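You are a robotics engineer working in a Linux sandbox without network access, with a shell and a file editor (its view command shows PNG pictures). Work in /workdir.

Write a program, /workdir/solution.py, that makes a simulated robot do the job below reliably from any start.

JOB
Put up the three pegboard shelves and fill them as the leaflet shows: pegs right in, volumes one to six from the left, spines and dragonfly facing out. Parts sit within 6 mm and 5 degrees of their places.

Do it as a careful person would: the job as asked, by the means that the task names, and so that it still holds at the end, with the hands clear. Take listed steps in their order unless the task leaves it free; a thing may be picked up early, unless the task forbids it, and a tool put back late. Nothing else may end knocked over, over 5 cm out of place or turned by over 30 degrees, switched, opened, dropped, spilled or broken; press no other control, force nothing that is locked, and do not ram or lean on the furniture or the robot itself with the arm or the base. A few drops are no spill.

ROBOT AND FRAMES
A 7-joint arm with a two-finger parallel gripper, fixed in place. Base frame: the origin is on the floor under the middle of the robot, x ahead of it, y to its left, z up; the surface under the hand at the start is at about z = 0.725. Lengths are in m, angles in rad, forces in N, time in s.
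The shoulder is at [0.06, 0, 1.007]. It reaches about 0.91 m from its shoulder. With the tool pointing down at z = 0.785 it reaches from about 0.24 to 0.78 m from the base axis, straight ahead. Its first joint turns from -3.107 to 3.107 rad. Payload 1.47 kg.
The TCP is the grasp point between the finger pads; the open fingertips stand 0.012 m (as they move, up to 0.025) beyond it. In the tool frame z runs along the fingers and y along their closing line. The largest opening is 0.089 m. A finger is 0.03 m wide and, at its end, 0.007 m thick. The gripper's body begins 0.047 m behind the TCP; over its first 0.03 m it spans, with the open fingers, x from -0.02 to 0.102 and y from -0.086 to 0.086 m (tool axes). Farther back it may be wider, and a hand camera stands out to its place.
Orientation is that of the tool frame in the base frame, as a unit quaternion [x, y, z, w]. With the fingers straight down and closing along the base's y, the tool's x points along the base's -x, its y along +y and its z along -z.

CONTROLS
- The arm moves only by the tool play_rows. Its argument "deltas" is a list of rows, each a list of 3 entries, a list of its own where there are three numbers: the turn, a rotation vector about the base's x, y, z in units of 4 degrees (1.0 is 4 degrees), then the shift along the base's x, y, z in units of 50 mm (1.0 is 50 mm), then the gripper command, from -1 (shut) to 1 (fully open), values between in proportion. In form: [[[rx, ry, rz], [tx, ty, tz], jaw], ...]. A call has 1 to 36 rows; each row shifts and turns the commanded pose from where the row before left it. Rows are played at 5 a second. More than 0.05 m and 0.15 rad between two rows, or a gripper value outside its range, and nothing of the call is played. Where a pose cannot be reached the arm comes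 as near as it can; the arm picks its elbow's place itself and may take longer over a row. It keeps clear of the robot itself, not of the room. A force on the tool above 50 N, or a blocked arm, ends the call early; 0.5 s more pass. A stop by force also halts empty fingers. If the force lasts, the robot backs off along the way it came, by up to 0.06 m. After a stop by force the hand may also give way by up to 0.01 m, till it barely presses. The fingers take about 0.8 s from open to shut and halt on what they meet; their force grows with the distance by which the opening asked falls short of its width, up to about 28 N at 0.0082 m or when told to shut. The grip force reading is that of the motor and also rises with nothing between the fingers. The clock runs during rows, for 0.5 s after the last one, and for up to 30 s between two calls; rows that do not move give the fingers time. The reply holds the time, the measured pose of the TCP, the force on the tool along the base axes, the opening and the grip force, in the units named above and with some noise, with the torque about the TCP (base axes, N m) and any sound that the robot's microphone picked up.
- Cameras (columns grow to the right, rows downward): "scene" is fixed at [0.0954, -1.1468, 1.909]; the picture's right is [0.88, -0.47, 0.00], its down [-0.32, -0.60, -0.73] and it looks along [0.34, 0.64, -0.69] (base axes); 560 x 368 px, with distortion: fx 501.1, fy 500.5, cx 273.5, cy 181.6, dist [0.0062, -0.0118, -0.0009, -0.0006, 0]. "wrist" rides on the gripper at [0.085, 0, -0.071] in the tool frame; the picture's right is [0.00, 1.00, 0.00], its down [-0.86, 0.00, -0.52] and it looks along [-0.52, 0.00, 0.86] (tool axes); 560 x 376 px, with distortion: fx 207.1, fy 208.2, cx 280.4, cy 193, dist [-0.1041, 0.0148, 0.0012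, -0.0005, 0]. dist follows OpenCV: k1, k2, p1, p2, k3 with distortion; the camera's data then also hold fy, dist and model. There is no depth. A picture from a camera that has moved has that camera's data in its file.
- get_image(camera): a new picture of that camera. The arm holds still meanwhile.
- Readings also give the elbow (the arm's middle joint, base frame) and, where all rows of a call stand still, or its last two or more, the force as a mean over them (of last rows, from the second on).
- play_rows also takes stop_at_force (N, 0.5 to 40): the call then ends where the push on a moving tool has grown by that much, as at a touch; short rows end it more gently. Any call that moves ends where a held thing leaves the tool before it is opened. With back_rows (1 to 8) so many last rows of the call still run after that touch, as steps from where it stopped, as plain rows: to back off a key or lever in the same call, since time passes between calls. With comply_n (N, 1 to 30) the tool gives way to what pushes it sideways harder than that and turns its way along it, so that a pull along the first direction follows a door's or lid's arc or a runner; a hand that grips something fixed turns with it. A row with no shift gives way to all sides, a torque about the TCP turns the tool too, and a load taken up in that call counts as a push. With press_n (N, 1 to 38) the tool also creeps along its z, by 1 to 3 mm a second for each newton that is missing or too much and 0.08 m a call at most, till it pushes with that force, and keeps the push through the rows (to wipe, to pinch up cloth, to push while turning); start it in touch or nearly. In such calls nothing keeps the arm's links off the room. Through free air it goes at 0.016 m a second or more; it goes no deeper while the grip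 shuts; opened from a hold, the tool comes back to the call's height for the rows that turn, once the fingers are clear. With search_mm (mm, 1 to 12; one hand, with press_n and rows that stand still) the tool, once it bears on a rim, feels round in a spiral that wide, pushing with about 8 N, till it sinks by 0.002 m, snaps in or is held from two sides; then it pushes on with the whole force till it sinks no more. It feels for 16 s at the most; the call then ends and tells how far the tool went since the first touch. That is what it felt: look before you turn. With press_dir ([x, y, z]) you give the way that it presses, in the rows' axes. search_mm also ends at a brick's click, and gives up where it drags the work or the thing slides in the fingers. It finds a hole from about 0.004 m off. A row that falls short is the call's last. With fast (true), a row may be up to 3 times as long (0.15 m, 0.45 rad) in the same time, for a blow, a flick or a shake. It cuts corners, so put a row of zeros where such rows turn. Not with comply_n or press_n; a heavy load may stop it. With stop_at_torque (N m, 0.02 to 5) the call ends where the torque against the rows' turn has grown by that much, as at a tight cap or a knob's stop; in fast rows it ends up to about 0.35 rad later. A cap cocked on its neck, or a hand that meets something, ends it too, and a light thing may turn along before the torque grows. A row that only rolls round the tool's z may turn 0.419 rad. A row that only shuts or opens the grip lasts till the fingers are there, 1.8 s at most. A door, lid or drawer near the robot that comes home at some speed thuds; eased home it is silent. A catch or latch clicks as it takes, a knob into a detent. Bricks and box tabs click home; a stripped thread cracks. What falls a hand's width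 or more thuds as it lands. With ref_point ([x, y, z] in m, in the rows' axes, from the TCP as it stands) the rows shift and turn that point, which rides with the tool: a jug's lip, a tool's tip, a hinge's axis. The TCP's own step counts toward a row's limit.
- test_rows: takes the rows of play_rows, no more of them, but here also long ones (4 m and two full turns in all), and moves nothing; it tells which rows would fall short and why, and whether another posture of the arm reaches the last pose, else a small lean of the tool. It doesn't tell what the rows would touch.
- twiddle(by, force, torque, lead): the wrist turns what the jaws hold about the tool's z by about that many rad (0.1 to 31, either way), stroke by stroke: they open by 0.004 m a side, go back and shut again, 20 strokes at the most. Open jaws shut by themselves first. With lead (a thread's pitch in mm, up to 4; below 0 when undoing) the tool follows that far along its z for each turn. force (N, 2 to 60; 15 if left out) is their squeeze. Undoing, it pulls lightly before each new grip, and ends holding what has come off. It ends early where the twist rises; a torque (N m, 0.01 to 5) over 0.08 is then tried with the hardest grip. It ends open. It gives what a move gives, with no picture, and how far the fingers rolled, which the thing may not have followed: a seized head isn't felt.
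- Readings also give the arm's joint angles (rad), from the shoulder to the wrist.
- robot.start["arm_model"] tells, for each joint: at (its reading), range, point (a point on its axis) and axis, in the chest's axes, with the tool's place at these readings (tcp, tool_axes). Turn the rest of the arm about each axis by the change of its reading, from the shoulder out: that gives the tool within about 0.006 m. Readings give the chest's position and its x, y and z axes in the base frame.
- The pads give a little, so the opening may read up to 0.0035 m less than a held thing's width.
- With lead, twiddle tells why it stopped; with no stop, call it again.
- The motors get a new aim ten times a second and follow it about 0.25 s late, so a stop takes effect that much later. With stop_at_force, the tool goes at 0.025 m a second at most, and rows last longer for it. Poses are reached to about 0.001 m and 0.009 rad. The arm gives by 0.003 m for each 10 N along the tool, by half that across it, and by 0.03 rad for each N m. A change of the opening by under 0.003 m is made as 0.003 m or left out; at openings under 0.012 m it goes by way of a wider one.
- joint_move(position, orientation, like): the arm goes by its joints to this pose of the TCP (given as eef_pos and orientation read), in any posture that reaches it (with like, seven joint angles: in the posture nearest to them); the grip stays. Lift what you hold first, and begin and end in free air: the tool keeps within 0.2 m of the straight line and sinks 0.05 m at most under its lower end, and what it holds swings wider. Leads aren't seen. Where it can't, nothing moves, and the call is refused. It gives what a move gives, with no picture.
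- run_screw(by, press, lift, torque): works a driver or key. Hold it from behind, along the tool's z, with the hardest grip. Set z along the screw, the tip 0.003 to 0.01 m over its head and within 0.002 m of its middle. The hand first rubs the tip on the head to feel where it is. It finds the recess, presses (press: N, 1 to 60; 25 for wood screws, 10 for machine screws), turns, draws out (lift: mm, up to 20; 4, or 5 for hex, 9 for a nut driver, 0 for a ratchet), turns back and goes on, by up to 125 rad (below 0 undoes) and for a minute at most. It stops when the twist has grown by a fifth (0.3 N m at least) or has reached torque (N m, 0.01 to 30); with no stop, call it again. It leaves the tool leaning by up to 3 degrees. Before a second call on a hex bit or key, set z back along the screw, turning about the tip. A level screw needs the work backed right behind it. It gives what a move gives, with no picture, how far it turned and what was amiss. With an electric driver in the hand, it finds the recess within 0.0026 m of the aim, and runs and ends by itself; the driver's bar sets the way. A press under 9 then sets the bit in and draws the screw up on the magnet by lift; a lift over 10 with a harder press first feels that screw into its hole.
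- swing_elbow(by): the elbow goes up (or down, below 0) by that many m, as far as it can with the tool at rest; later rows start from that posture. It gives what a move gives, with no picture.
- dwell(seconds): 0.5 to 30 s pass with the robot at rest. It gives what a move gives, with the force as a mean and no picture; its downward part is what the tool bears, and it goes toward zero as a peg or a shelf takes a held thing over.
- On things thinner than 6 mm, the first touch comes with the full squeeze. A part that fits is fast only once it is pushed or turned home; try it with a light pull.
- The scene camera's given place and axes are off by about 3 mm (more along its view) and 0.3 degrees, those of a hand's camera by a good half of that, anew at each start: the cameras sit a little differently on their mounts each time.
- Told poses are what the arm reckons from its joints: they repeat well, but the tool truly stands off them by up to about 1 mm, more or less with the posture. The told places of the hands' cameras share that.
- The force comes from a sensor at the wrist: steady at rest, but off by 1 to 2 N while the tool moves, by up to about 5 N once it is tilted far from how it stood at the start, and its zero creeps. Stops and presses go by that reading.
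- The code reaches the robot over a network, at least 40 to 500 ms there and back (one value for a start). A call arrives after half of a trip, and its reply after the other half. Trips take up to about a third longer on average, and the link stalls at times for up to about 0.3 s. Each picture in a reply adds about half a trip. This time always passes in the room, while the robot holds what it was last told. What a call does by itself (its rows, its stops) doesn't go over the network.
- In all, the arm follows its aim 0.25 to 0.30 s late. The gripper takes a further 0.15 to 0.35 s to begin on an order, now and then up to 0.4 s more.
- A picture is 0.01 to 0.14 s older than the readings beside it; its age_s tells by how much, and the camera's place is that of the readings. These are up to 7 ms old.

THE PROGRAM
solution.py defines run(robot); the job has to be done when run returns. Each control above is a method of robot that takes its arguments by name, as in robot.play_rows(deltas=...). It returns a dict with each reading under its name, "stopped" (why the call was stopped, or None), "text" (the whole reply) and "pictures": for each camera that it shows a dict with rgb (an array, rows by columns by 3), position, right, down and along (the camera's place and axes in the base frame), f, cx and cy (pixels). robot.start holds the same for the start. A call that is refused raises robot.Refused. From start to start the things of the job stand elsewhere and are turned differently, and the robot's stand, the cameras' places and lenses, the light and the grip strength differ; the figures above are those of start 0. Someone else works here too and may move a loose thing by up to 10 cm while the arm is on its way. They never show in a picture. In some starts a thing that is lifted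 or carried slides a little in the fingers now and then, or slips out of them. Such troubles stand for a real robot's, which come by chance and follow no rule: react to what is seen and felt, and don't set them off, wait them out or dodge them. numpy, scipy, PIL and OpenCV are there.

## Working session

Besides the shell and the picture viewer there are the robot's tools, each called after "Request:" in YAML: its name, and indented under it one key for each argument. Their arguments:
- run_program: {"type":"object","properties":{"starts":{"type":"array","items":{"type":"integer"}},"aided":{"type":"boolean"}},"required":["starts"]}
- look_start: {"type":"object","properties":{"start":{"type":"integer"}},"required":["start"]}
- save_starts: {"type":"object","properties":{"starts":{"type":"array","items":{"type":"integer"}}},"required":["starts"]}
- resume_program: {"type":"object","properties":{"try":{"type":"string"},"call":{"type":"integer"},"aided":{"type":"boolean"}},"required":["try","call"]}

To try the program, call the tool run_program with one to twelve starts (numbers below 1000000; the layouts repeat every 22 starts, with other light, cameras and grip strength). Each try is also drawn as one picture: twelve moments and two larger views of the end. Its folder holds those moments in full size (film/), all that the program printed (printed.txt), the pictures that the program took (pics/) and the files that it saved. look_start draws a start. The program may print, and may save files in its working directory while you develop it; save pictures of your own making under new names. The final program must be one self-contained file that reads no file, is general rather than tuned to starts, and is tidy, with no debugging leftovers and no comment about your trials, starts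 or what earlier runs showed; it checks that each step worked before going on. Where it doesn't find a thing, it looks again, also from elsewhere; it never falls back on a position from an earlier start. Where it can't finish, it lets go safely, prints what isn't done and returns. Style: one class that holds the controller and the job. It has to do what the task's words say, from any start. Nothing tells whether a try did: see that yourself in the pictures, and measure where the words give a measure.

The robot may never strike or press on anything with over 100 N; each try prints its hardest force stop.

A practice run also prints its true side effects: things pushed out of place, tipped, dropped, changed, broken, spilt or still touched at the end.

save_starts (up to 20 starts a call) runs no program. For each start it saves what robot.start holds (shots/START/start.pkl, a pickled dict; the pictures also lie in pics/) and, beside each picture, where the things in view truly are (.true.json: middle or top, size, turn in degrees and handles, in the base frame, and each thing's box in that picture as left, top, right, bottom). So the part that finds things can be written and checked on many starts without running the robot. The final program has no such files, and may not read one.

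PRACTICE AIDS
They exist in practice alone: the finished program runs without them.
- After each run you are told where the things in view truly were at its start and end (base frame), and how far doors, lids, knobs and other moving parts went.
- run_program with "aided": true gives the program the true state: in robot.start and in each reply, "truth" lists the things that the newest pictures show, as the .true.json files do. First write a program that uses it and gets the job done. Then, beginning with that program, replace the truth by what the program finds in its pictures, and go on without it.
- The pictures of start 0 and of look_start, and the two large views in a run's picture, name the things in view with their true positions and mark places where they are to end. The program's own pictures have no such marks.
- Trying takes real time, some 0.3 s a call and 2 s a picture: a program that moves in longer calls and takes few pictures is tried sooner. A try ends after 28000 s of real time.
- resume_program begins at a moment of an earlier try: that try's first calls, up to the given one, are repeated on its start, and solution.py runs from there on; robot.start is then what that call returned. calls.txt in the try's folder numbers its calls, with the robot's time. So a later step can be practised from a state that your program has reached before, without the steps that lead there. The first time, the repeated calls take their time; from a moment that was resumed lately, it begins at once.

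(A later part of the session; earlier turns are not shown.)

```bash
cd /workdir && cat src/a_head.py src/b_init.py
```

```text
"""Puts up three pegboard shelves and fills them as the leaflet shows.

Everything is found with the wrist camera by fitting edge models of the parts.
Motions are planned against a world of boxes, and each step is checked by eye
or by touch before the next one begins.

A pose is a 4x4 matrix. A box is a pose whose last row holds its half sizes.
A part's own frame lies at its middle and matches the pegboard's frame when
the part is in its place: x into the pegboard, y to the left, z up.
"""
import itertools
from types import SimpleNamespace as Record

import cv2
import numpy as np
from scipy.optimize import linear_sum_assignment
from scipy.spatial.transform import Rotation

MM = 0.001
DEG = np.pi / 180
TABLE = 0.725
CELL = 0.002
OPENING = 0.0889
CRUISE = 0.93
LEVER = 0.3
ARM_MARGIN = 0.008
EX, EY, EZ = np.eye(3)


def unit(v):
    return v / (np.linalg.norm(v, axis=-1, keepdims=True) + 1e-12)


def shift(x=0.0, y=0.0, z=0.0):
    T = np.eye(4)
    T[:3, 3] = x if np.ndim(x) else (x, y, z)
    return T


def turn(rotvec):
    T = np.eye(4)
    T[:3, :3] = Rotation.from_rotvec(rotvec).as_matrix()
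    return T


def inverse(T):
    out = np.eye(4)
    out[:3, :3] = T[:3, :3].T
    out[:3, 3] = -T[:3, :3].T @ T[:3, 3]
    return out


def twisted(T, twist):
    """The pose shifted by twist[:3] and turned about its origin by twist[3:]."""
    out = turn(twist[3:]) @ T
    out[:3, 3] = T[:3, 3] + twist[:3]
    return out


def twist_between(A, B):
    return np.r_[B[:3, 3] - A[:3, 3], Rotation.from_matrix(B[:3, :3] @ A[:3, :3].T).as_rotvec()]


def carried(T, points):
    return points @ T[:3, :3].T + T[:3, 3]


def heading(T):
    return np.arctan2(T[1, 0], T[0, 0])


def slant(tilt, yaw=0.0):
    """The tool leaning from straight down toward the yaw, camera on the far side."""
    return turn(EZ * yaw) @ turn(-EY * tilt) @ np.diag([1.0, -1.0, -1.0, 1.0])


def moved(T, x=0.0, y=0.0, z=0.0):
    return shift(x, y, z) @ T


def raised(T, height):
    """The pose, lifted to the height if it is lower."""
    return moved(T, z=max(0.0, height - T[2, 3]))


def boxes_mm(*spans):
    """Boxes from rows of x0, x1, y0, y1, z0, z1 in mm."""
    spans = np.array(spans, float).reshape(-1, 3, 2) * MM
    out = np.tile(np.eye(4), (len(spans), 1, 1))
    out[:, :3, 3] = spans.mean(2)
    out[:, 3, :3] = np.abs(np.diff(spans)[..., 0]) / 2
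    return out


def posed(T, boxes):
    """The boxes carried to a pose, or to each of a stack of poses."""
    T = T[..., None, :, :]
    out = np.empty(np.broadcast_shapes(T.shape, boxes.shape))
    out[..., :3, :] = T[..., :3, :3] @ boxes[..., :3, :]
    out[..., :3, 3] += T[..., :3, 3]
    out[..., 3, :] = boxes[..., 3, :]
    return out


def corners(box):
    return carried(box, np.array(list(itertools.product((-1, 1), repeat=3))) * box[3, :3])


def box_gaps(first, second, far=0.05):
    """For each box of second, its least distance from the boxes of first, up to far."""
    first = first.reshape(-1, 4, 4)
    offset = np.einsum('bji,abj->abi', second[:, :3, :3], first[:, None, :3, 3] - second[:, :3, 3])
    rough = np.linalg.norm(np.maximum(np.abs(offset) - second[:, 3, :3], 0), axis=2)
    a, b = np.nonzero(rough - np.linalg.norm(first[:, 3, :3], axis=1)[:, None] < far)
    t, ha, hb = offset[a, b], first[a, 3, :3], second[b, 3, :3]
    R = second[b, :3, :3].transpose(0, 2, 1) @ first[a, :3, :3]
    A = np.abs(R)
    along_b = np.abs(t) - hb - np.einsum('nij,nj->ni', A, ha)
    along_a = np.abs(np.einsum('nij,ni->nj', R, t)) - ha - np.einsum('nij,ni->nj', A, hb)
    u, v = [1, 2, 0], [2, 0, 1]
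    across = (np.abs(t[:, v, None] * R[:, u] - t[:, u, None] * R[:, v])
              - hb[:, u, None] * A[:, v] - hb[:, v, None] * A[:, u]
              - ha[:, None, u] * A[:, :, v] - ha[:, None, v] * A[:, :, u])
    gap = np.where(A < 0.9999, across / np.sqrt(np.maximum(1 - R * R, 1e-6)), -1).max((1, 2), initial=-1)
    for along in (along_a, along_b):
        apart = np.linalg.norm(np.maximum(along, 0), axis=1)
        gap = np.maximum(gap, np.where(apart > 0, apart, along.max(1, initial=-1)))
    out = np.full(len(second), far)
    np.minimum.at(out, b, gap)
    return out


def hidden(eye, points, boxes):
    """Which of the points lie behind one of the boxes as seen from the eye."""
    origin = np.einsum('bji,bj->bi', boxes[:, :3, :3], eye - boxes[:, :3, 3])[:, None]
    ray = (points - eye) @ boxes[:, :3, :3] + 1e-12
    reach = boxes[:, None, 3, :3] / np.abs(ray)
    enter, leave = (-origin / ray - reach).max(2), (-origin / ray + reach).min(2)
    return ((enter < leave) & (enter < 0.99) & (enter > 0)).any(0)


def edge(a, b, n1, n2, smooth=False, step=6.0):
    """Samples of an edge given in mm: point, direction, two face normals, smoothness."""
    a, b = np.array(a, float), np.array(b, float)
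    count = max(1, int(round(np.linalg.norm(b - a) / step)))
    points = a + (np.arange(count)[:, None] + 0.5) / count * (b - a)
    return np.c_[points * MM, np.tile(np.r_[unit(b - a), n1, n2, smooth], (count, 1))]


def outline(points, normal, step=6.0):
    """Edge samples of a closed figure drawn on a face."""
    return np.vstack([edge(a, b, normal, normal, step=step) for a, b in zip(points, np.roll(points, -1, 0))])


def prism(profile, depth, step=6.0):
    """Edge samples of a profile (y, z; anticlockwise) drawn out along x."""
    ring = np.c_[np.zeros(len(profile)), profile]
    ahead = np.roll(ring, -1, 0)
    normals = unit(np.cross(ahead - ring, EX))
    end, parts = EX * depth / 2, []
    for a, b, n, before in zip(ring, ahead, normals, np.roll(normals, 1, 0)):
        parts.append(edge(a - end, a + end, n, before, n @ before > 0.9, step))
        parts += [edge(a + side * end, b + side * end, n, side * EX, step=step) for side in (-1, 1)]
    return np.vstack(parts)


def cuboid(x, y, z, step=6.0):
    return prism(np.array([(-y, -z), (y, -z), (y, z), (-y, z)]) / 2, x, step)


def lathe(profile, sides=24, step=4.0):
    """Edge samples of a profile (radius, z; from the foot up) turned about z."""
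    profile = np.array(profile, float)
    slopes = unit(np.diff(profile, axis=0))
    half, parts = np.pi / sides, []

    def at(angle, radius, z):
        return np.array([radius * np.cos(angle), radius * np.sin(angle), z])

    for angle, k in itertools.product(np.arange(sides) * 2 * half, range(1, len(slopes))):
        (dr0, dz0), (dr, dz) = slopes[k - 1], slopes[k]
        parts.append(edge(at(angle - half, *profile[k]), at(angle + half, *profile[k]),
                          at(angle, dz0, -dr0), at(angle, dz, -dr), dr0 * dr + dz0 * dz > 0.7, 20))
        if abs(dz) > 0.1:
            parts.append(edge(at(angle, *profile[k]), at(angle, *profile[k + 1]),
                              at(angle - half, dz, -dr), at(angle + half, dz, -dr), True, step))
    return np.vstack(parts)


def circle(radius, count):
    angles = np.arange(count) * 2 * np.pi / count
    return radius * np.c_[np.cos(angles), np.sin(angles)]


def grid_mm(xs, ys, zs):
    return np.array(list(itertools.product(xs, ys, zs)), float) * MM


def part_kind(size, edges, patches, top=None, yaws=(0,), slack=(6, 5), rest=None, height=None, **more):
    """A kind of part, given in mm and degrees.

    patches: surface points and their normal, by name, for colour checks.
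    top: height, length and width of the rectangle that it shows from above.
    yaws, slack: the turns to try at a spot, and the range of the fit from each.
    rest, height: its attitude and the height of its middle as it is handed out.
    """
    x, y, z = np.array(size) / 2
    return Record(half=np.array([x, y, z]) * MM, box=boxes_mm((-x, x, -y, y, -z, z)), edges=edges, patches=patches,
                  top=top and np.array(top) * MM, yaws=np.array(yaws) * DEG, slack=(slack[0] * MM, slack[1] * DEG),
                  rest=np.eye(4) if rest is None else rest, height=(height or z) * MM, **more)


def board_kind(length, groove):
    notch = [(-11, -8), (-6, -3), (6, -3), (11, -8)]
    profile = [(y + dy, z) for y in (-groove, groove) for dy, z in notch]
    profile += [(length / 2, -8), (length / 2, 8), (-length / 2, 8), (-length / 2, -8)]
    return part_kind((105, length, 16), prism(np.array(profile, float), 105, 8),
                     {'body': (grid_mm([-52], range(-60, 61, 15), [2]), -EX)}, top=(111, length, 16), yaws=(0, 180),
                     slack=(6, 2), rest=turn(-EZ * np.pi / 2) @ turn(EY * np.pi / 2), height=58.5, groove=groove * MM)


QUARTER = np.linspace(0, np.pi / 2, 15)
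CORE = grid_mm((-6, 0, 6), (-6, 0, 6), [0])
KINDS = {
    'peg': part_kind(
        (147, 19, 19), lathe([(0, -73.5), (7.3, -73.5), (9.5, -70), (9.5, 70), (7.3, 73.5), (0, 73.5)],
                             step=8)[:, [2, 0, 1, 5, 3, 4, 8, 6, 7, 11, 9, 10, 12]],
        {'body': (grid_mm(range(-60, 61, 15), [0], [0]), None)}, top=(21, 147, 19), slack=(6, 3), height=21),
    'short board': board_kind(150, 40),
    'long board': board_kind(290, 120),
    'book': part_kind(
        (90, 22, 130),
        np.vstack([cuboid(90, 22, 130, 8),
                   outline([(-42.5, -9, 63), (43, -9, 63), (43, 9, 63), (-42.5, 9, 63)], EZ, 4)]),
        {'body': (grid_mm(range(-35, 36, 10), (-3, 3), [63]), EZ),
         'left': (grid_mm((-35, -20, 20, 35), [11], (-20, 0, 45, 55)), EY),
         'right': (grid_mm((-35, -20, 20, 35), [-11], (-20, 0, 45, 55)), -EY),
         'spine': (grid_mm([-45], (-4, 0, 4), range(-30, 56, 8)), -EX),
         'pages': (grid_mm([43], (-4, 0, 4), range(-30, 56, 8)), EX)}, top=(128, 86, 19)),
    'bookend': part_kind(
        (48, 40, 80), prism(np.vstack([(-20, -40), np.c_[40 * np.cos(QUARTER) - 20, 80 * np.sin(QUARTER) - 40]]), 48, 5),
        {'body': (np.vstack([CORE * 2 - (0, 0.002, z) for z in (0, 0.02)]), None)},
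        yaws=range(0, 360, 30), slack=(14, 17)),
    'frame': part_kind(
        (22, 68, 88),
        np.vstack([cuboid(22, 68, 88, 5),
                   outline([(-11, -27.5, -37.5), (-11, 27.5, -37.5), (-11, 27.5, 37.5), (-11, -27.5, 37.5)], -EX)]),
        {'body': (grid_mm((-4, 4), range(-24, 25, 12), [44]), EZ),
         'picture': (grid_mm([-11], (-18, -10, 10, 18), (-20, -10, 26, 30)), -EX),
         'back': (grid_mm([11], (-18, -10, 10, 18), (-20, -10, 26, 30)), EX)}, top=(88, 68, 22), yaws=(90, 270)),
    'vase': part_kind(
        (46, 46, 95), lathe([(0, -47.5), (16.5, -47.5), (22.7, -34), (23, -10), (10.7, 22), (10.7, 43), (11.5, 47),
                             (8, 47.5), (0, 0)]),
        {'body': (np.vstack([CORE * 2 - (0, 0, z) for z in (0.01, 0.025)]), None)}, slack=(16, 0)),
    'plant': part_kind(
        (49, 49, 80), lathe([(0, -40), (18.5, -40), (24.7, 10), (0, 10)]),
        {'body': (CORE * 2 - (0, 0, 0.025), None), 'leaves': (CORE + (0, 0, 0.028), None)}, slack=(16, 0)),
}



def grasp(point, tilt, yaw, width, cost, final=False):
    """A way to hold a part: the tool's pose in its frame. Final ones also serve to put it in its place."""
    return Record(T=shift(np.array(point) * MM) @ slant(tilt * DEG, yaw * DEG), width=width * MM, cost=cost, final=final)


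def lead(tilt):
    """How far, in mm, a finger's foremost corner stands ahead of the TCP."""
    return 24 * np.sin(tilt * DEG) + 15.5 * np.cos(tilt * DEG)


BOARD_GRASPS = [Record(T=shift(-0.0385) @ turn(EZ * yaw * DEG) @ turn(EY * np.pi / 2) @ turn(EZ * roll * DEG),
                       width=0.016, cost=abs(yaw) / 40, final=True)
                for yaw in (0, 15, -15, 30, -30, 45, -45) for roll in (90, -90)]
GRASPS = {
    'peg': [grasp((-17, 0, 13), tilt, 0, 19, abs(tilt - 48) / 15, True) for tilt in (40, 48, 56)],
    'short board': BOARD_GRASPS,
    'long board': BOARD_GRASPS,
    'book': [grasp((-17 - lead(tilt), 0, 46), tilt, 0, 22, abs(tilt - 25) / 40, True) for tilt in (5, 18, 30, 45)]
            + [grasp((x, 0, 48), tilt, yaw, 22, abs(x) / 60 + abs(tilt) / 80)
               for x in (-24, 0, 24) for tilt in (-20, 0, 20, 40) for yaw in (0, 180)]
            + [grasp((x, 0, 77.5), 0, yaw, 22, 3) for x in (-20, 0, 20) for yaw in (0, 180)],
    'bookend': [grasp((-12, -1, 4), tilt, 0, 38, abs(tilt - 60) / 30, True) for tilt in (48, 60, 72)]
               + [grasp((lead(tilt) + 2, -1, 4), tilt, 180, 38, abs(tilt - 72) / 30, True) for tilt in (60, 72)]
               + [grasp((0, -4, 14), tilt, yaw, 48, abs(tilt) / 80) for tilt in (-20, 0, 20, 40) for yaw in (90, 270)]
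               + [grasp((0, -2, 14), tilt, yaw, 36, 2) for tilt in (0, 25) for yaw in (0, 180)],
    'frame': [grasp((-5, 0, 16), tilt, 0, 68, abs(tilt - 52) / 30, True) for tilt in (52, 62)]
             + [grasp((0, 0, 26), tilt, yaw, width, abs(tilt) / 80)
                for tilt in (-20, 0, 20, 40) for yaw, width in ((0, 68), (180, 68), (90, 22), (270, 22))],
    'vase': [grasp((-4, 0, z), tilt, 0, 22, cost, tilt > 30)
             for tilt, z, cost in ((50, 46, 0), (60, 42, 0.3), (38, 48, 0.3), (20, 48, 0.3), (0, 45, 0.5))],
    'plant': [grasp((-5, 0, z), tilt, 0, 48, cost, tilt > 30)
              for tilt, z, cost in ((55, -2, 0), (65, -2, 0.3), (42, 0, 0.3), (25, 4, 1), (5, 6, 2))],
}
# Turns about its own z that leave a part looking the same.
SYMMETRY = {'peg': 2, 'short board': 2, 'long board': 2, 'vase': 18, 'plant': 18}
COVERS = np.log([(45, 65, 125), (50, 95, 62), (145, 45, 45), (205, 195, 165), (35, 115, 115), (95, 62, 45)])

# The leaflet, step by step: name, kind, place of the middle in the pegboard's frame (mm), turn (degrees).
LEAFLET = (
    [(f'peg {k + 1}', 'peg', (-37.5, y, z), 0)
     for k, (y, z) in enumerate(((280, 165), (200, 165), (120, 85), (-120, 85), (-200, 245), (-280, 245)))]
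    + [('left board', 'short board', (-53.5, 240, 177.5), 0), ('right board', 'short board', (-53.5, -240, 257.5), 0),
       ('long board', 'long board', (-53.5, 0, 97.5), 0), ('left bookend', 'bookend', (-53, 90, 145.5), 0)]
    + [(f'volume {k + 1}', 'book', (-53, 58 - 23.2 * k, 170.5), 0) for k in range(6)]
    + [('right bookend', 'bookend', (-53, -90, 145.5), 180), ('plant', 'plant', (-53.5, -240, 305.5), 0),
       ('frame', 'frame', (-38, 270, 229.5), 0), ('vase', 'vase', (-58.4, 200, 233), 0)])

HOLE_ROWS = 85 + 80 * np.arange(3)
HOLE_COLUMNS = 80 * np.arange(8) - 280
PEGBOARD_EDGES = np.vstack([outline(np.c_[np.zeros(12), circle(10.2, 12) + (y, z)], -EX)
                            for y in HOLE_COLUMNS for z in HOLE_ROWS])

# The fixed surroundings in the pegboard's frame: the pegboard, its two feet, the wall to its left
# with the window sill, the wall behind it, and the leaflet's easel.
FURNITURE = np.concatenate([
    boxes_mm((0, 40, -320, 320, 0, 331), (-206, 0, 94, 136, 0, 8), (-206, 0, -136, -94, 0, 8),
             (-1500, 400, 494, 700, 0, 1200), (-1500, -375, 412, 500, 135, 195), (130, 400, -1200, 500, 0, 1200)),
    posed(shift(-0.125, 0, 0) @ turn(EY * 37 * DEG), boxes_mm((0, 120, -820, -315, 0, 330)))])
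# The room that parts may take up before they have been seen.
CLUTTER = boxes_mm((-620, 100, -600, 490, 0, 135))
# What holds a peg or a board as it is handed out, in the part's frame.
< truncated lines 323-330 >
..., -90, 90, 745, 930))
ARM_LINKS = [(3, 3, 3, 4, (-60, 60, -100, 100, -60, 60)), (4, 4, 5, 4, (-52, 52, -52, 52, -330, -130)),
             (4, 4, 5, 4, (-48, 48, -92, 92, -130, 48)), (5, 4, 5, 6, (-122, 45, -48, 48, -70, 45))]
HAND_MARGINS = np.array([1.5, 1.5, 2] * 2 + [4] * 8) * MM
CAMERA = np.array([0.085, 0, -0.071])


def hand_boxes(width):
    """The gripper in the tool frame at an opening: six finger boxes, then its body, then the camera."""
    w = width / MM / 2
    tip = np.interp(2 * w, (0, 22, 44, 66, 89), (25, 24.2, 22, 18, 12))
    wide = np.interp(2 * w, (0, 22, 44, 89), (50, 60, 70, 86))
    fingers = [span for s in (-1, 1) for span in (
        (-15.5, 15.5, s * w, s * (w + 7.5), tip - 12, tip),
        (-15.5, 15.5, s * w, s * (w + 13), tip - 42, tip - 12),
        (-12, 12, s * (w + 1), s * (w + 20), -50, tip - 42))]
    return boxes_mm(*fingers, (-9, 9, -wide + 10, wide - 10, -60, -42), (-9, 9, -wide, wide, -88, -55),
                    (-25, 25, -50, 50, -70, -47), (-37, 37, -50, 50, -155, -70), (-60, -37, -18, 18, -122, -84),
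                    (-42, 42, -56, 42, -235, -155), (35, 90, -12, 12, -132, -95), (76, 107, -22, 22, -102, -66))
class ShelfJob:
    """The arm's controller, the eye and the job itself. A step that fails raises RuntimeError."""

    def __init__(self, robot):
        self.robot = robot
        self.random = np.random.default_rng(0)
        self.mount = np.eye(4)
        self.cast = np.zeros(3)
        self.masks = {}
        self.board = None
        self.fixed = np.concatenate([boxes_mm((190, 1200, -1500, 800, 600, TABLE / MM)), OWN_BASE])
        self.things = []
        self.held = None
        self.jaw = 1.0
        self.read_arm(robot.start)
        self.note(robot.start)

    # -------------------------------------------------------------- kinematics

    def read_arm(self, start):
        model = start['arm_model']
        chest = np.eye(4)
        chest[:3] = np.c_[np.transpose(start['chest axes']), start['chest position']]
        self.joints_at, self.limits = np.array(model['at']), np.array(model['range']).T
        self.points = carried(chest, np.array(model['point']))
        self.axes = unit(np.array(model['axis']) @ chest[:3, :3].T)
        self.screws = np.zeros((7, 4, 4))
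        self.screws[:, :3, :3] = np.cross(np.eye(3), self.axes[:, None])
        self.screws[:, :3, 3] = np.cross(self.points, self.axes)
        self.tool_at = chest @ shift(model['tcp']) @ turn(
            Rotation.from_matrix(np.transpose(model['tool_axes'])).as_rotvec())
        links = []
        for _, origin, y, z, span in ARM_LINKS:
            frame = shift(self.points[origin])
            frame[:3, :3] = np.c_[np.cross(self.axes[y], self.axes[z]), self.axes[y], self.axes[z]]
            links.append(posed(frame, boxes_mm(span)))
        self.link_boxes = links

    def chain(self, q):
        """The motion of each link for a stack of postures."""
        angle = (np.atleast_2d(q) - self.joints_at).T[..., None, None]
        steps = (np.eye(4) + np.sin(angle) * self.screws[:, None]
                 + (1 - np.cos(angle)) * (self.screws @ self.screws)[:, None])
        return np.array(list(itertools.accumulate(steps, np.matmul)))

    def tool_of(self, q):
        return self.chain(q)[6] @ self.tool_at

    def jacobian(self, q):
        links = self.chain(q)
        tool = links[6] @ self.tool_at
        axes = np.einsum('jnab,jb->nja', links[..., :3, :3], self.axes)
        points = np.einsum('jnab,jb->nja', links[..., :3, :3], self.points) + links[..., :3, 3].swapaxes(0, 1)
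        return tool, np.concatenate([np.cross(axes, tool[:, None, :3, 3] - points), LEVER * axes], 2).swapaxes(1, 2)

    def solve(self, T, q, rounds):
        """Steps a stack of postures toward a tool pose by the least joint motion; tells which got there."""
        for _ in range(rounds + 1):
            tool, J = self.jacobian(q)
            miss = np.c_[T[:3, 3] - tool[:, :3, 3],
                         LEVER * Rotation.from_matrix(T[:3, :3] @ tool[:, :3, :3].swapaxes(1, 2)).as_rotvec()]
            there = np.linalg.norm(miss, axis=1) < 0.0005
            if there.all():
                break
            step = (J.swapaxes(1, 2) @ np.linalg.solve(J @ J.swapaxes(1, 2) + 1e-4 * np.eye(6), miss[..., None]))[..., 0]
            step *= np.minimum(1, 0.4 / (np.abs(step).max(1, keepdims=True) + 1e-9))
            q = np.clip(q + step, self.limits[0] + 0.04, self.limits[1] - 0.04)
        return q, there

    def strain(self, q):
        """A cost for postures near a joint's end, near a singularity or with the elbow swung far out."""
        room = np.minimum(q - self.limits[0], self.limits[1] - q)
        weakest = np.linalg.svd(self.jacobian(q)[1], compute_uv=False)[:, -1]
        return (6 * np.maximum(0.35 - room, 0).sum(1) + 40 * np.maximum(0.075 - weakest, 0)
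                + 0.8 * np.maximum(np.abs(q[:, 2]) - 0.6, 0) + 2 * np.maximum(-0.9 - q[:, 1], 0))

    def arm_boxes(self, q):
        links = self.chain(q)
        return np.concatenate([posed(links[entry[0]], box) for entry, box in zip(ARM_LINKS, self.link_boxes)], 1)

    # ------------------------------------------------------------------ motion

    def note(self, reply):
        self.T = shift(reply['eef_pos']) @ turn(Rotation.from_quat(reply['orientation']).as_rotvec())
        self.q = np.array(reply['joint angles'], float)
        self.force = np.array(reply['wrist_force'], float)
        self.width = reply['gripper_width']
        self.stopped = reply['stopped']
        self.reply = reply  #D
        return reply

    def row(self, twist=np.zeros(6)):
        return [(twist[3:] / (4 * DEG)).tolist(), (twist[:3] / 0.05).tolist(), self.jaw]

    def play(self, rows, **options):
        self.note(self.robot.play_rows(deltas=rows, **options))
        self.log('play', len(rows), options)  #D
        return not self.stopped

    def move(self, *path, step=0.03, **options):
        """Goes through the tool poses in straight lines; false if something stopped the move."""
        for index, goal in enumerate(path):
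            rows, start = [], self.T
            for _ in range(3):
                way = twist_between(start, goal)
                count = max(1, int(np.ceil(max(np.linalg.norm(way[:3]), np.linalg.norm(way[3:]) * LEVER) / step)))
                if not self.play([self.row(way / count)] * min(count, 36), **options):
                    return False
                if count <= 36:
                    break
                start = self.T
        return True

    def arrive(self, T, step=0.03):
        """Moves to a pose in free air and takes out what is left of the error."""
        if not self.move(T, step=step):
            return False
        miss = twist_between(self.T, T)
        return max(np.linalg.norm(miss[:3]), 0.1 * np.linalg.norm(miss[3:])) < 0.0005 or self.move(T)

    def set_jaws(self, width):
        jaw = float(np.clip(2 * width / OPENING - 1, -1, 1))
        if jaw != self.jaw:
            self.jaw = jaw
            self.play([self.row()])
            for _ in range(2):
                if width > 0 and abs(self.width - width) > 0.003:
                    self.play([self.row()] * 2)

    def swing(self, q):
        """A joint move to a posture; false if it was refused or stopped."""
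        T = self.tool_of(q)[0]
        try:
            self.note(self.robot.joint_move(position=T[:3, 3].tolist(), like=q.tolist(),
                                            orientation=Rotation.from_matrix(T[:3, :3]).as_quat().tolist()))
        except self.robot.Refused as error:
            self.log('refused', error)  #D
            return False
        self.log('swing', 'like', q.round(2), 'off', np.abs(q - self.q).max().round(2))  #D
        return not self.stopped

    def look(self):
        return self.view_from(self.robot.get_image(camera='wrist')['pictures']['wrist'])

    # --------------------------------------------------------------- clearance

    def world(self, *left_out):
        """All boxes but those of the given things, each with its thing if that may be set aside."""
        things = [thing for thing in self.things if thing.T is not None and thing is not self.held
                  and not any(thing is other for other in left_out)]
        return Record(boxes=np.concatenate([self.fixed] + [posed(thing.T, thing.shape.box) for thing in things]),
                      owners=[None] * len(self.fixed) + [thing.name if thing.movable else None for thing in things])

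    @staticmethod
    def swept(path, step=0.015):
        poses = [path[0]]
        for start, goal in zip(path, path[1:]):
            way = twist_between(start, goal)
            count = int(max(np.linalg.norm(way[:3]), np.linalg.norm(way[3:]) * LEVER) / step) + 1
            poses += [twisted(start, way * (k + 1) / count) for k in range(count)]
        return np.array(poses)

    @staticmethod
    def judge(boxes, world, need=0.0):
        """What the boxes would touch (None stands for anything fixed), and a cost for near misses."""
        gaps = box_gaps(boxes, world.boxes, need + 0.015) - need
        return {world.owners[k] for k in np.nonzero(gaps < 0)[0]}, float((1 - np.maximum(gaps, 0) / 0.015).sum())

    def hand_clash(self, path, width, world):
        hand = hand_boxes(width)
        hand[:, 3, :3] += HAND_MARGINS[:, None]
        return self.judge(posed(self.swept(path), hand), world)

    def airborne(self):
        """The hand and its load as boxes in the tool frame."""
        load = [posed(self.held.grip, self.held.shape.box)] if self.held else []
        return np.concatenate([hand_boxes(self.width)] + load)

    def follow(self, q, path):
        """The postures that rows along a path lead through, for a stack of first postures."""
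        trail, fine = [], np.ones(len(q), bool)
        for T in self.swept(path, 0.03):
            before = q
            q, there = self.solve(T, q, 4)
            fine &= there & (np.abs(q - before).max(1) < 0.4)
            trail.append(q)
            if not fine.any():
                break
        return np.stack(trail, 1), fine

    def trail_cost(self, trail, world):
        touched, near = self.judge(self.arm_boxes(trail), world, ARM_MARGIN)
        return touched, self.strain(trail).max() + 0.3 * near

    def postures(self, path, world):
        """Postures at a path's first pose from which rows can follow it, as (blockers, cost, posture)."""
        key = max(path, key=lambda T: np.linalg.norm(carried(T, -0.25 * EZ) - self.points[1]))
        place = next(k for k, T in enumerate(path) if T is key)
        seeds = self.random.uniform([-0.7, -0.3, -0.5, 0.7, -2.9, -1.2, -2.5], [0.7, 0.8, 0.5, 2.0, 2.9, 2.0, 2.5], (40, 7))
        seeds[:10, 4] *= 0.2
        seeds[:, 0] += np.arctan2(*(carried(key, -0.2 * EZ) - self.points[0])[1::-1])
        q, there = self.solve(key, np.vstack([self.q, seeds]), 30)
        if not there.any():
            return []
        trail, fine = self.follow(q[there], path[place::-1])
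        if not fine.any():
            return []
        trail, fine = self.follow(trail[fine, -1], path)
        trail, found = trail[fine], []
        for each in trail:
            touched, cost = self.trail_cost(each, world)
            if None not in touched:
                found.append((touched, cost + 0.1 * np.abs(each[0] - self.q).sum(), each[0]))
        return sorted(found, key=lambda entry: 10 * len(entry[0]) + entry[1])

    def joint_line_clear(self, a, b, world, need):
        line = np.linspace(a, b, int(np.abs(b - a).max() / 0.05) + 2)
        return not (self.judge(posed(self.tool_of(line), self.airborne()), world, need)[0]
                    or self.judge(self.arm_boxes(line), world, min(need, ARM_MARGIN))[0])

    def joint_route(self, goal, world):
        """Postures that lead to the goal by clear straight lines in joint space, or None."""
        ends = np.array([self.q, goal])
        need = min(0.025, 0.7 * box_gaps(posed(self.tool_of(ends), self.airborne()), world.boxes).min())
        if self.joint_line_clear(*ends, world, need):
            return [goal]
        for count in (1,) * 40 + (2,) * 80:
            share = np.linspace(0, 1, count + 2)[1:-1, None] if count == 1 else np.array([[0.1], [0.9]])
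            vias = ends[0] + share * (ends[1] - ends[0]) + self.random.normal(0, 0.2, (count, 7))
            vias[:, 1] -= self.random.uniform(0.1, 0.8)
            vias[:, 3] += self.random.uniform(-0.4, 0.4)
            route = [self.q, *np.clip(vias, self.limits[0] + 0.15, self.limits[1] - 0.15), goal]
            if self.strain(np.array(route[1:-1])).max() < 3 and all(
                    self.joint_line_clear(a, b, world, need) for a, b in zip(route, route[1:])):
                return route[1:]
        return None

    def next_leg(self, goal):
        """As much of the joint line to the goal as keeps the tool near its own straight line."""
        for share in (1, 0.7, 0.5, 0.35, 0.25):
            end = self.q + share * (goal - self.q)
            places = self.tool_of(np.linspace(self.q, end, 15))[:, :3, 3]
            if (np.linalg.norm(places - np.linspace(places[0], places[-1], 15), axis=1).max() < 0.14
                    and places[:, 2].min() > places[[0, -1], 2].min() - 0.035):
                break
        return end

    def travel(self, goal, world):
        """Goes to a posture by joint moves; false if no way is found or the way is cut short."""
        for via in self.joint_route(goal, world) or []:
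            for _ in range(6):
                leg = self.next_leg(via)
                if not self.swing(leg):
                    return False
                if np.allclose(leg, via):
                    break
        return np.linalg.norm(self.T[:3, 3] - self.tool_of(goal)[0, :3, 3]) < 0.02

    def can_follow(self, path, world, limit):
        trail, fine = self.follow(self.q[None], [self.T] + path)
        if not fine[0]:
            return False
        touched, cost = self.trail_cost(trail[0], world)
        return not touched and cost < limit

    def go_to_start(self, path):
        """Brings the tool to a path's first pose, in a posture from which rows can follow the path."""
        world, load = self.world(), self.held
        ends = posed(np.array([self.T, path[0]]), self.airborne())
        need = min(0.02, 0.7 * box_gaps(ends, world.boxes).min())
        if (not self.judge(posed(self.swept([self.T, path[0]]), self.airborne()), world, need)[0]
                and self.can_follow(path, world, 0.8)):
            if self.move(path[0], step=0.04) and self.can_follow(path, world, 2.0):
                return
            self.check_load()
        for touched, cost, q in self.postures(path, world)[:5]:
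            if not touched and self.travel(q, world) and self.can_follow(path, world, cost + 1.5):
                return
            self.check_load()
        raise RuntimeError('found no way there')
```

```bash
cd /workdir && sed -n 318,334p src/a_head.py; cat src/c_vision.py src/d_search.py
```

```text
             (-1500, 400, 494, 700, 0, 1200), (-1500, -375, 412, 500, 135, 195), (130, 400, -1200, 500, 0, 1200)),
    posed(shift(-0.125, 0, 0) @ turn(EY * 37 * DEG), boxes_mm((0, 120, -820, -315, 0, 330)))])
# The room that parts may take up before they have been seen.
CLUTTER = boxes_mm((-620, 100, -600, 490, 0, 135))
# What holds a peg or a board as it is handed out, in the part's frame.
HOLDERS = {'peg': boxes_mm((-47, -33, -27, 27, -21, -4), (33, 47, -27, 27, -21, -4)),
           'short board': boxes_mm((40, 58.5, -17, 17, -21, 21)), 'long board': boxes_mm((40, 58.5, -80, 80, -21, 21))}
# Flat areas that have not the table's colour: the mat, and the floor beyond the table's front edge.
NOT_TABLE = boxes_mm((-620, 130, -1200, -508, 0, 3), (-1500, -612, -1200, 500, -2, 1))

# The robot's own foot and shoulder, and its links as (joint that carries it, joint at its origin,
# joint axes that are its y and z, extent).
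OWN_BASE = boxes_mm((-200, 190, -170, 170, 0, 745), (-30, 150, -90, 90, 745, 930))
ARM_LINKS = [(3, 3, 3, 4, (-60, 60, -100, 100, -60, 60)), (4, 4, 5, 4, (-52, 52, -52, 52, -330, -130)),
             (4, 4, 5, 4, (-48, 48, -92, 92, -130, 48)), (5, 4, 5, 6, (-122, 45, -48, 48, -70, 45))]
HAND_MARGINS = np.array([1.5, 1.5, 2] * 2 + [4] * 8) * MM
CAMERA = np.array([0.085, 0, -0.071])
    # ---------------------------------------------------------------- pictures

    def view_from(self, picture):
        """A wrist picture with what the edge search needs."""
        told = np.eye(4)
        told[:3] = np.array([picture[key] for key in ('right', 'down', 'along', 'position')]).T
        told[:3, :3] = Rotation.from_matrix(told[:3, :3]).as_matrix()
        level = cv2.GaussianBlur(np.log(picture['rgb'].astype(np.float32) + 12), (0, 0), 0.7)
        view = Record(told=told, T=told @ self.mount, level=level, dist=np.array(picture['dist'], float),
                      focal=np.array([picture['f'], picture['fy']]), centre=np.array([picture['cx'], picture['cy']]),
                      slopes=[cv2.Scharr(level, cv2.CV_32F, dx, 1 - dx, scale=1 / 32) for dx in (1, 0)],
                      colour=cv2.blur(picture['rgb'].astype(np.float32), (3, 3)), tool=self.T)
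        view.free = self.free_of_hand(view)
        return view

    def free_of_hand(self, view):
        """The pixels in which the gripper itself does not show."""
        key = round(self.width / 0.002)
        if key not in self.masks:
            height, width = view.level.shape[:2]
            pixels = np.stack(np.meshgrid(np.arange(0, width, 2.0), np.arange(0, height, 2.0)), -1)
            flat = cv2.undistortPoints((pixels.reshape(-1, 1, 2) - view.centre) / view.focal, np.eye(3), view.dist)
            far = carried(view.T, np.c_[flat[:, 0], np.ones(len(flat))])
            mask = ~hidden(view.T[:3, 3], far, posed(view.tool, hand_boxes(self.width)[:10]))
            mask = cv2.resize(mask.reshape(pixels.shape[:2]).astype(np.uint8), (width, height))
            self.masks[key] = cv2.erode(mask, np.ones((7, 7)), borderValue=0) > 0
        return self.masks[key]

    @staticmethod
    def project(view, points):
        local = (points - view.T[:3, 3]) @ view.T[:3, :3]
        x, y = np.moveaxis(local[..., :2] / np.maximum(local[..., 2:], 1e-4), -1, 0)
        k1, k2, p1, p2, k3 = view.dist
        r2 = np.minimum(x * x + y * y, 4.5)
        gain = 1 + r2 * (k1 + r2 * (k2 + r2 * k3))
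        return np.stack([x * gain + 2 * p1 * x * y + p2 * (r2 + 2 * x * x),
                         y * gain + 2 * p2 * x * y + p1 * (r2 + 2 * y * y)], -1) * view.focal + view.centre

    @staticmethod
    def in_picture(view, pixels):
        height, width = view.free.shape
        return view.free[np.clip(pixels[..., 1], 0, height - 1).astype(int),
                         np.clip(pixels[..., 0], 0, width - 1).astype(int)]

    def seen(self, view, points, screens):
        ok = self.in_picture(view, self.project(view, points))
        if ok.any() and len(screens):
            ok[ok] = ~hidden(view.T[:3, 3], points[ok], screens)
        return ok

    def colour_of(self, points, normal, views, screens):
        """Log colours of surface points, freed of the camera's cast, from all views that show them."""
        found = [np.zeros((0, 3))]
        for view in views:
            ok = self.seen(view, points, screens)
            if normal is not None:
                ok &= unit(view.T[:3, 3] - points) @ normal > 0.2
            u, v = self.project(view, points[ok]).round().astype(int).T
            found.append(np.log(view.colour[v, u] + 5) - self.cast)
        return np.vstack(found)

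    # ------------------------------------------------------------- edge models

    def edge_peaks(self, edges, T, view, screens, reach):
        """Looks across each visible edge sample and lists the strongest steps in colour near it."""
        points = carried(T, edges[:, :3])
        along, n1, n2 = (edges[:, k:k + 3] @ T[:3, :3].T for k in (3, 6, 9))
        sight = unit(view.T[:3, 3] - points)
        f1, f2, smooth = (n1 * sight).sum(1), (n2 * sight).sum(1), edges[:, 12] > 0
        ok = np.where(smooth, f1 * f2 < 0, np.maximum(f1, f2) > 0.08)
        along = np.where(smooth[:, None], unit(np.cross(n1 + n2, sight)), along)
        ok[ok] = self.seen(view, points[ok], screens)
        if not ok.any():
            return None
        points, along, across = points[ok], along[ok], unit(np.cross(along, sight))[ok]
        pixels = self.project(view, points)
        run = self.project(view, points + along * MM) - pixels
        weight = np.minimum(np.linalg.norm(run, axis=1) / 0.6, 1)
        run = unit(run)
        normal = run[:, ::-1] * (1, -1)
        scale = ((self.project(view, points + across * MM) - pixels) * normal).sum(1) / MM
        count = int(min(np.abs(scale).max() * reach + 3, 45) / 0.5)
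        steps = np.arange(-count, count + 1) * 0.5
        taps = (pixels[:, None, None] + steps[:, None] * normal[:, None, None]
                + np.array([-2, 0, 2])[:, None, None] * run[:, None, None]).astype(np.float32)
        gx, gy = (cv2.remap(slope, taps.reshape(len(points), -1, 2), None, cv2.INTER_CUBIC)
                  .reshape(len(points), 3, -1, 3).mean(1) for slope in view.slopes)
        strong, astray = (np.linalg.norm(gx * d[:, :1, None] + gy * d[:, 1:, None], axis=2) for d in (normal, run))
        left, middle, right = strong[:, :-2], strong[:, 1:-1], strong[:, 2:]
        value = np.maximum(middle - astray[:, 1:-1] - 0.006, 0) * (middle > left) * (middle >= right)
        value *= self.in_picture(view, taps[:, 1, 1:-1])
        place = steps[1:-1] + 0.25 * (left - right) / np.minimum(left + right - 2 * middle, -1e-9)
        best = np.argsort(-value, axis=1)[:, :8]
        value = np.take_along_axis(value, best, 1)
        padding = ((0, 0), (0, 8 - best.shape[1]))
        return Record(points=points, pull=across * scale[:, None], weight=weight,
                      place=np.pad(np.take_along_axis(place, best, 1), padding),
                      value=np.pad(value / (value + 0.03), padding))

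    @staticmethod
    def pixel_rates(peaks, origin):
        """How far each sample moves across its edge for a twist about the origin."""
        return np.c_[peaks.pull, np.cross(peaks.points - origin, peaks.pull)]

    @staticmethod
    def settle(rates, place, value, weight, step, blurs, prior=0.05):
        """Draws the samples to their nearest peaks; gives the step and how firmly it is held."""
        for blur in blurs:
            miss = place - (rates @ step)[:, None]
            pull = value * np.exp(-0.5 * (miss / blur) ** 2)
            total = pull.sum(1)
            trust = weight * total / (total + 0.3)
            firm = rates.T @ (rates * trust[:, None]) + prior * np.eye(len(step))
            step = step + np.linalg.solve(
                firm, rates.T @ (trust * (pull * miss).sum(1) / (total + 1e-9)) - prior * step)
        return step, firm

    def fit(self, edges, T, views, screens, moves, scales=(1.0, 0.25)):
        """Fits an edge model. The rows of moves are the twists that span the search."""
        size = np.linalg.norm(edges[:, :3], axis=1).max()
        result = Record(T=T, score=0.0, count=0.0, spread=np.full(len(moves), np.inf))
        for scale in scales:
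            span = moves * scale
            reach = np.linalg.norm(span[:, :3].sum(0)) + np.linalg.norm(span[:, 3:].sum(0)) * size * 0.7
            sets = [peaks for peaks in (self.edge_peaks(edges, result.T, view, screens, max(reach, 0.003))
                                        for view in views) if peaks]
            if not sets:
                return Record(T=T, score=0.0, count=0.0, spread=result.spread)
            rates = np.vstack([self.pixel_rates(peaks, result.T[:3, 3]) for peaks in sets]) @ span.T
            place, value, weight = (np.concatenate([getattr(peaks, key) for peaks in sets])
                                    for key in ('place', 'value', 'weight'))
            side = {1: 41, 2: 25, 3: 13, 4: 7}.get(len(moves), 3)
            trials = np.array(list(itertools.product(np.linspace(-1, 1, side), repeat=len(moves))), np.float32)
            blur = np.maximum(np.linalg.norm(rates, axis=1) / (side - 1), 0.7)
            some = slice(None, None, len(rates) // 400 + 1)
            bins = np.arange(-48, 48.1, 0.5, dtype=np.float32)
            table = (value[some, :, None] * np.exp(
                -0.5 * ((bins - place[some, :, None]) / blur[some, None, None]) ** 2)).max(1) * weight[some, None]
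            index = np.clip(rates[some].astype(np.float32) @ trials.T * 2 + 96.5, 0, 192).astype(np.int32)
            step = trials[np.take_along_axis(table, index, 1).sum(0).argmax()]
            step, firm = self.settle(rates, place, value, weight, step, [blur[:, None]] * 2 + [0.8] * 4)
            miss = place - (rates @ step)[:, None]
            score = (value * np.exp(-0.5 * (miss / 0.8) ** 2)).max(1) @ weight / (weight.sum() + 10)
            result = Record(T=twisted(result.T, step @ span), score=score, count=weight.sum(),
                            spread=np.sqrt(np.diag(np.linalg.inv(firm))) * scale)
        return result

    @staticmethod
    def flat_moves(reach, angle):
        """The twists of a thing that stands on a level surface."""
        return np.diag([reach, reach, 0, 0, 0, angle])[[0, 1, 5] if angle else [0, 1]]

    # ---------------------------------------------------------------- pegboard

    def find_pegboard(self, view):
        """A first guess of the pegboard's pose from the pattern of its dark holes, or None."""
        grey = view.level.mean(2)
        spots = cv2.GaussianBlur(grey, (0, 0), 7) - cv2.GaussianBlur(grey, (0, 0), 2)
        spots = np.clip(spots, -0.05, 0.15) * view.free
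        holes = grid_mm([0], HOLE_COLUMNS, HOLE_ROWS)
        places = grid_mm(np.arange(700, 930, 4), np.arange(-300, 300, 4), [TABLE / MM])
        best, found = 0.06, None
        for yaw in np.arange(-10, 10.1, 1.0) * DEG:
            pixels = self.project(view, places[:, None] + carried(turn(EZ * yaw), holes)).astype(np.float32)
            score = cv2.remap(spots, pixels, None, cv2.INTER_LINEAR).mean(1)
            if score.max() > best:
                best, found = score.max(), shift(places[score.argmax()]) @ turn(EZ * yaw)
        return found

    def calibrate(self, T, views):
        """Fits the pegboard's pose and the camera's seat on the hand together to the holes."""
        T = self.fit(PEGBOARD_EDGES, T, views, [], self.flat_moves(0.006, 1.5 * DEG)).T
        own = np.diag([0.01, 0.01, 0.002, 0, 0, 0.03])[[0, 1, 2, 5]]
        seat = np.diag([0.0015] * 3 + [0.003] * 3)
        start, step = T, np.zeros(10)
        for blurs in ([2.0, 1.5, 1.2], [1.2, 1.0], [0.8] * 3):
            rates, sets = [], []
            for view in views:
                peaks = self.edge_peaks(PEGBOARD_EDGES, T, view, [], 0.005)
                if peaks:
                    axes = np.kron(np.eye(2), view.T[:3, :3])
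                    rates.append(np.c_[self.pixel_rates(peaks, T[:3, 3]) @ own.T,
                                       -self.pixel_rates(peaks, view.T[:3, 3]) @ axes @ seat])
                    sets.append(peaks)
            rates = np.vstack(rates)
            place, value, weight = (np.concatenate([getattr(peaks, key) for peaks in sets])
                                    for key in ('place', 'value', 'weight'))
            step, _ = self.settle(rates, place + (rates @ step)[:, None], value, weight, step, blurs, prior=6.0)
            T = twisted(start, step[:4] @ own)
            self.mount = twisted(np.eye(4), step[4:] @ seat)
            for view in views:
                view.T = view.told @ self.mount
        between = carried(T, grid_mm([0], HOLE_COLUMNS[1:] - 40, HOLE_ROWS[1:] + 30))
        grey = np.median(self.colour_of(between, -T[:3, 0], views, []), axis=0)
        self.cast = self.cast + grey - grey.mean()
        return T
    # -------------------------------------------------------- looking for parts

    def plane_views(self, views, area, z, screens, from_z):
        """Each view's picture laid on a level plane, with a weight that is zero where screens show."""
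        (x0, y0), (x1, y1) = area
        xs, ys = np.arange(x0, x1, CELL), np.arange(y0, y1, CELL)
        plane = np.stack(np.broadcast_arrays(xs, ys[:, None], z), -1).astype(np.float32)
        outlines = [corners(box) for box in screens]
        for view in views:
            eye = view.T[:3, 3]
            if eye[2] < z + 0.05:
                continue
            pixels = self.project(view, plane).astype(np.float32)
            free = self.in_picture(view, pixels).astype(np.uint8)
            for points in outlines:
                if points[:, 2].max() > from_z and points[:, 2].min() < eye[2] - 0.03:
                    drop = eye[2] - np.clip(points[:, 2:], from_z, eye[2] - 0.03)
                    shadow = (eye[:2] + (points[:, :2] - eye[:2]) * (eye[2] - z) / drop - (x0, y0)) / CELL
                    cv2.fillConvexPoly(free, cv2.convexHull(shadow.round().astype(np.int32)), 0)
            steep = (eye[2] - z) ** 2 / ((plane - eye) ** 2).sum(2)
            weight = cv2.erode(free, np.ones((3, 3))) * np.clip(steep * 2 - 0.4, 0, 1)
            yield cv2.remap(view.level, pixels, None, cv2.INTER_LINEAR), weight.astype(np.float32)

    @staticmethod
    def summits(score, apart, count):
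        """The cells of the highest local maxima."""
        top = (score >= cv2.dilate(score, np.ones((apart, apart)))) & (score > 0.01)
        cells = np.argwhere(top)
        return cells[np.argsort(-score[top])[:count]]

    def rectangle_spots(self, views, area, z, size, screens, count):
        """Places (x, y, yaw of the long side) at which the views agree on a level rectangle."""
        second = fourth = 0j
        total = 0.7
        for level, weight in self.plane_views(views, area, z, screens, z + 0.004):
            gx, gy = (cv2.Scharr(level, cv2.CV_32F, dx, 1 - dx, scale=1 / 32) for dx in (1, 0))
            double = (gx * gx - gy * gy).sum(2) + 2j * (gx * gy).sum(2)
            strength = np.sqrt(np.abs(double))
            double /= strength ** 2 + 1e-9
            weight_here = weight * strength / (strength + 0.04)
            second, fourth = second + weight_here * double, fourth + weight_here * double ** 2
            total = total + weight
        if np.isscalar(total):
            return []
        pad = int(np.hypot(*size) / CELL / 2) + 2
        second, fourth = (np.pad(sums / total, pad).astype(np.complex64) for sums in (second, fourth))
        rows, columns = total.shape
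        yaws = np.arange(0, np.pi, min(5 * DEG, 0.009 / size[0]))
        best, best_yaw = np.zeros(total.shape, np.float32), np.zeros(total.shape)
        for yaw in yaws:
            long = np.array([np.cos(yaw), np.sin(yaw)])
            short = np.array([-long[1], long[0]])
            common, signed = 0.6 * (fourth * np.exp(-4j * yaw)).real, (second * np.exp(-2j * yaw)).real
            score = 0
            for response, along, out, taps, share in ((common - signed, long * size[0], short * size[1], 10, 0.3),
                                                      (common + signed, short * size[1], long * size[0], 3, 0.2)):
                response = cv2.GaussianBlur(response.astype(np.float32), (0, 0), 0.8)
                for side in (-0.5, 0.5):
                    cells = (((np.arange(taps)[:, None] + 0.5) / taps - 0.5) * along + side * out) / CELL + pad
                    mean = sum(response[j:j + rows, i:i + columns] for i, j in cells.round().astype(int)) / taps
                    score = score + share * np.sqrt(np.maximum(mean, 0))
            best_yaw[score > best] = yaw
            best = np.maximum(best, score)
        return [(area[0][0] + i * CELL, area[0][1] + j * CELL, best_yaw[j, i])
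                for j, i in self.summits(best, 11, count)]

    def blob_spots(self, views, area, screens, count):
        """Places at which all views show something darker than the surface round it, or of another tint."""
        found, total = 0.0, 0.3
        for level, weight in self.plane_views(views, area, TABLE + 0.035, screens, 0.0):
            shown = (weight > 0).astype(np.float32)
            odd = level - cv2.blur(level * shown[..., None], (61, 61)) / (cv2.blur(shown, (61, 61))[..., None] + 1e-6)
            tint = np.linalg.norm(odd[..., ::2] - odd[..., 1:2], axis=2)
            found = found + weight * np.clip(tint / 0.15 + np.maximum(-odd.mean(2), 0) / 0.5 - 0.3, 0, 1)
            total = total + weight
        if np.isscalar(total):
            return []
        score = cv2.GaussianBlur(((found / total) ** 2).astype(np.float32), (0, 0), 5)
        return [(area[0][0] + i * CELL, area[0][1] + j * CELL, 0.0) for j, i in self.summits(score, 15, count)]

    def looks_of(self, kind, T, views, screens):
        """The colour of each of a kind's marked patches; not a number where one is out of sight."""
        looks = {}
        for name, (points, normal) in KINDS[kind].patches.items():
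            found = self.colour_of(carried(T, points), None if normal is None else T[:3, :3] @ normal, views, screens)
            looks[name] = np.median(found, axis=0) if len(found) > 2 else np.full(3, np.nan)
        return looks

    def likeness(self, kind, looks):
        """How well the colours suit the kind, from 0 to 1."""
        def above(value, limit):
            return 0.8 if np.isnan(value) else float(np.clip(1 + (value - limit) / 0.15, 0, 1))

        red, green, blue = looks['body']
        if kind == 'book':
            return above(0.25 - (red - blue), 0) * above(0.15 - abs(red - green), 0)
        if kind == 'vase':
            return above(blue - red, 0.12) * above(0.25 - (blue - green), 0) * above(0.45 - (green - red), 0)
        if kind == 'plant':
            return above(looks['leaves'][1] - looks['leaves'][2], 0.15) * above(red - blue, 0.2) * above(
                looks['leaves'][1] - looks['leaves'][0], -0.05)
        if kind == 'bookend':
            return above(0.3 - abs(red - blue), 0) * above(0.1 - abs(green - (red + blue) / 2), 0)
        if kind == 'frame':
            return above(red - blue, -0.05) * above(0.22 - (red - green), 0)
        return above(red - blue, 0.15)

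    def candidates(self, kind, spots, views, screens):
        """Fits a kind at each of the spots; the best come first."""
        shape, found = KINDS[kind], []
        for x, y, yaw in spots:
            middle = np.array([x, y, TABLE + shape.height])
            near = sorted((view for view in views if self.in_picture(view, self.project(view, middle))),
                          key=lambda view: np.linalg.norm(view.T[:3, 3] - middle))[:7]
            rests = [shift(x, y, TABLE + shape.height) @ turn(EZ * (yaw + more)) @ shape.rest for more in shape.yaws]
            if self.likeness(kind, self.looks_of(kind, rests[0], near, screens)) < 0.05:
                continue
            fit = max((self.fit(shape.edges, T, near, screens, self.flat_moves(*shape.slack)) for T in rests),
                      key=lambda fit: fit.score)
            fit.kind, fit.views = kind, near
            fit.merit = fit.score * self.likeness(kind, self.looks_of(kind, fit.T, near, screens))
            found.append(fit)
        return sorted(found, key=lambda fit: -fit.merit)

    def search(self, kind, views, area, screens, count):
        """Candidates for a kind standing somewhere in the area."""
        shape = KINDS[kind]
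        if shape.top is None:
            spots = self.blob_spots(views, area, screens, count)
        else:
            spots = self.rectangle_spots(views, area, TABLE + shape.top[0], shape.top[1:], screens, count)
        return self.candidates(kind, spots, views, screens)
```

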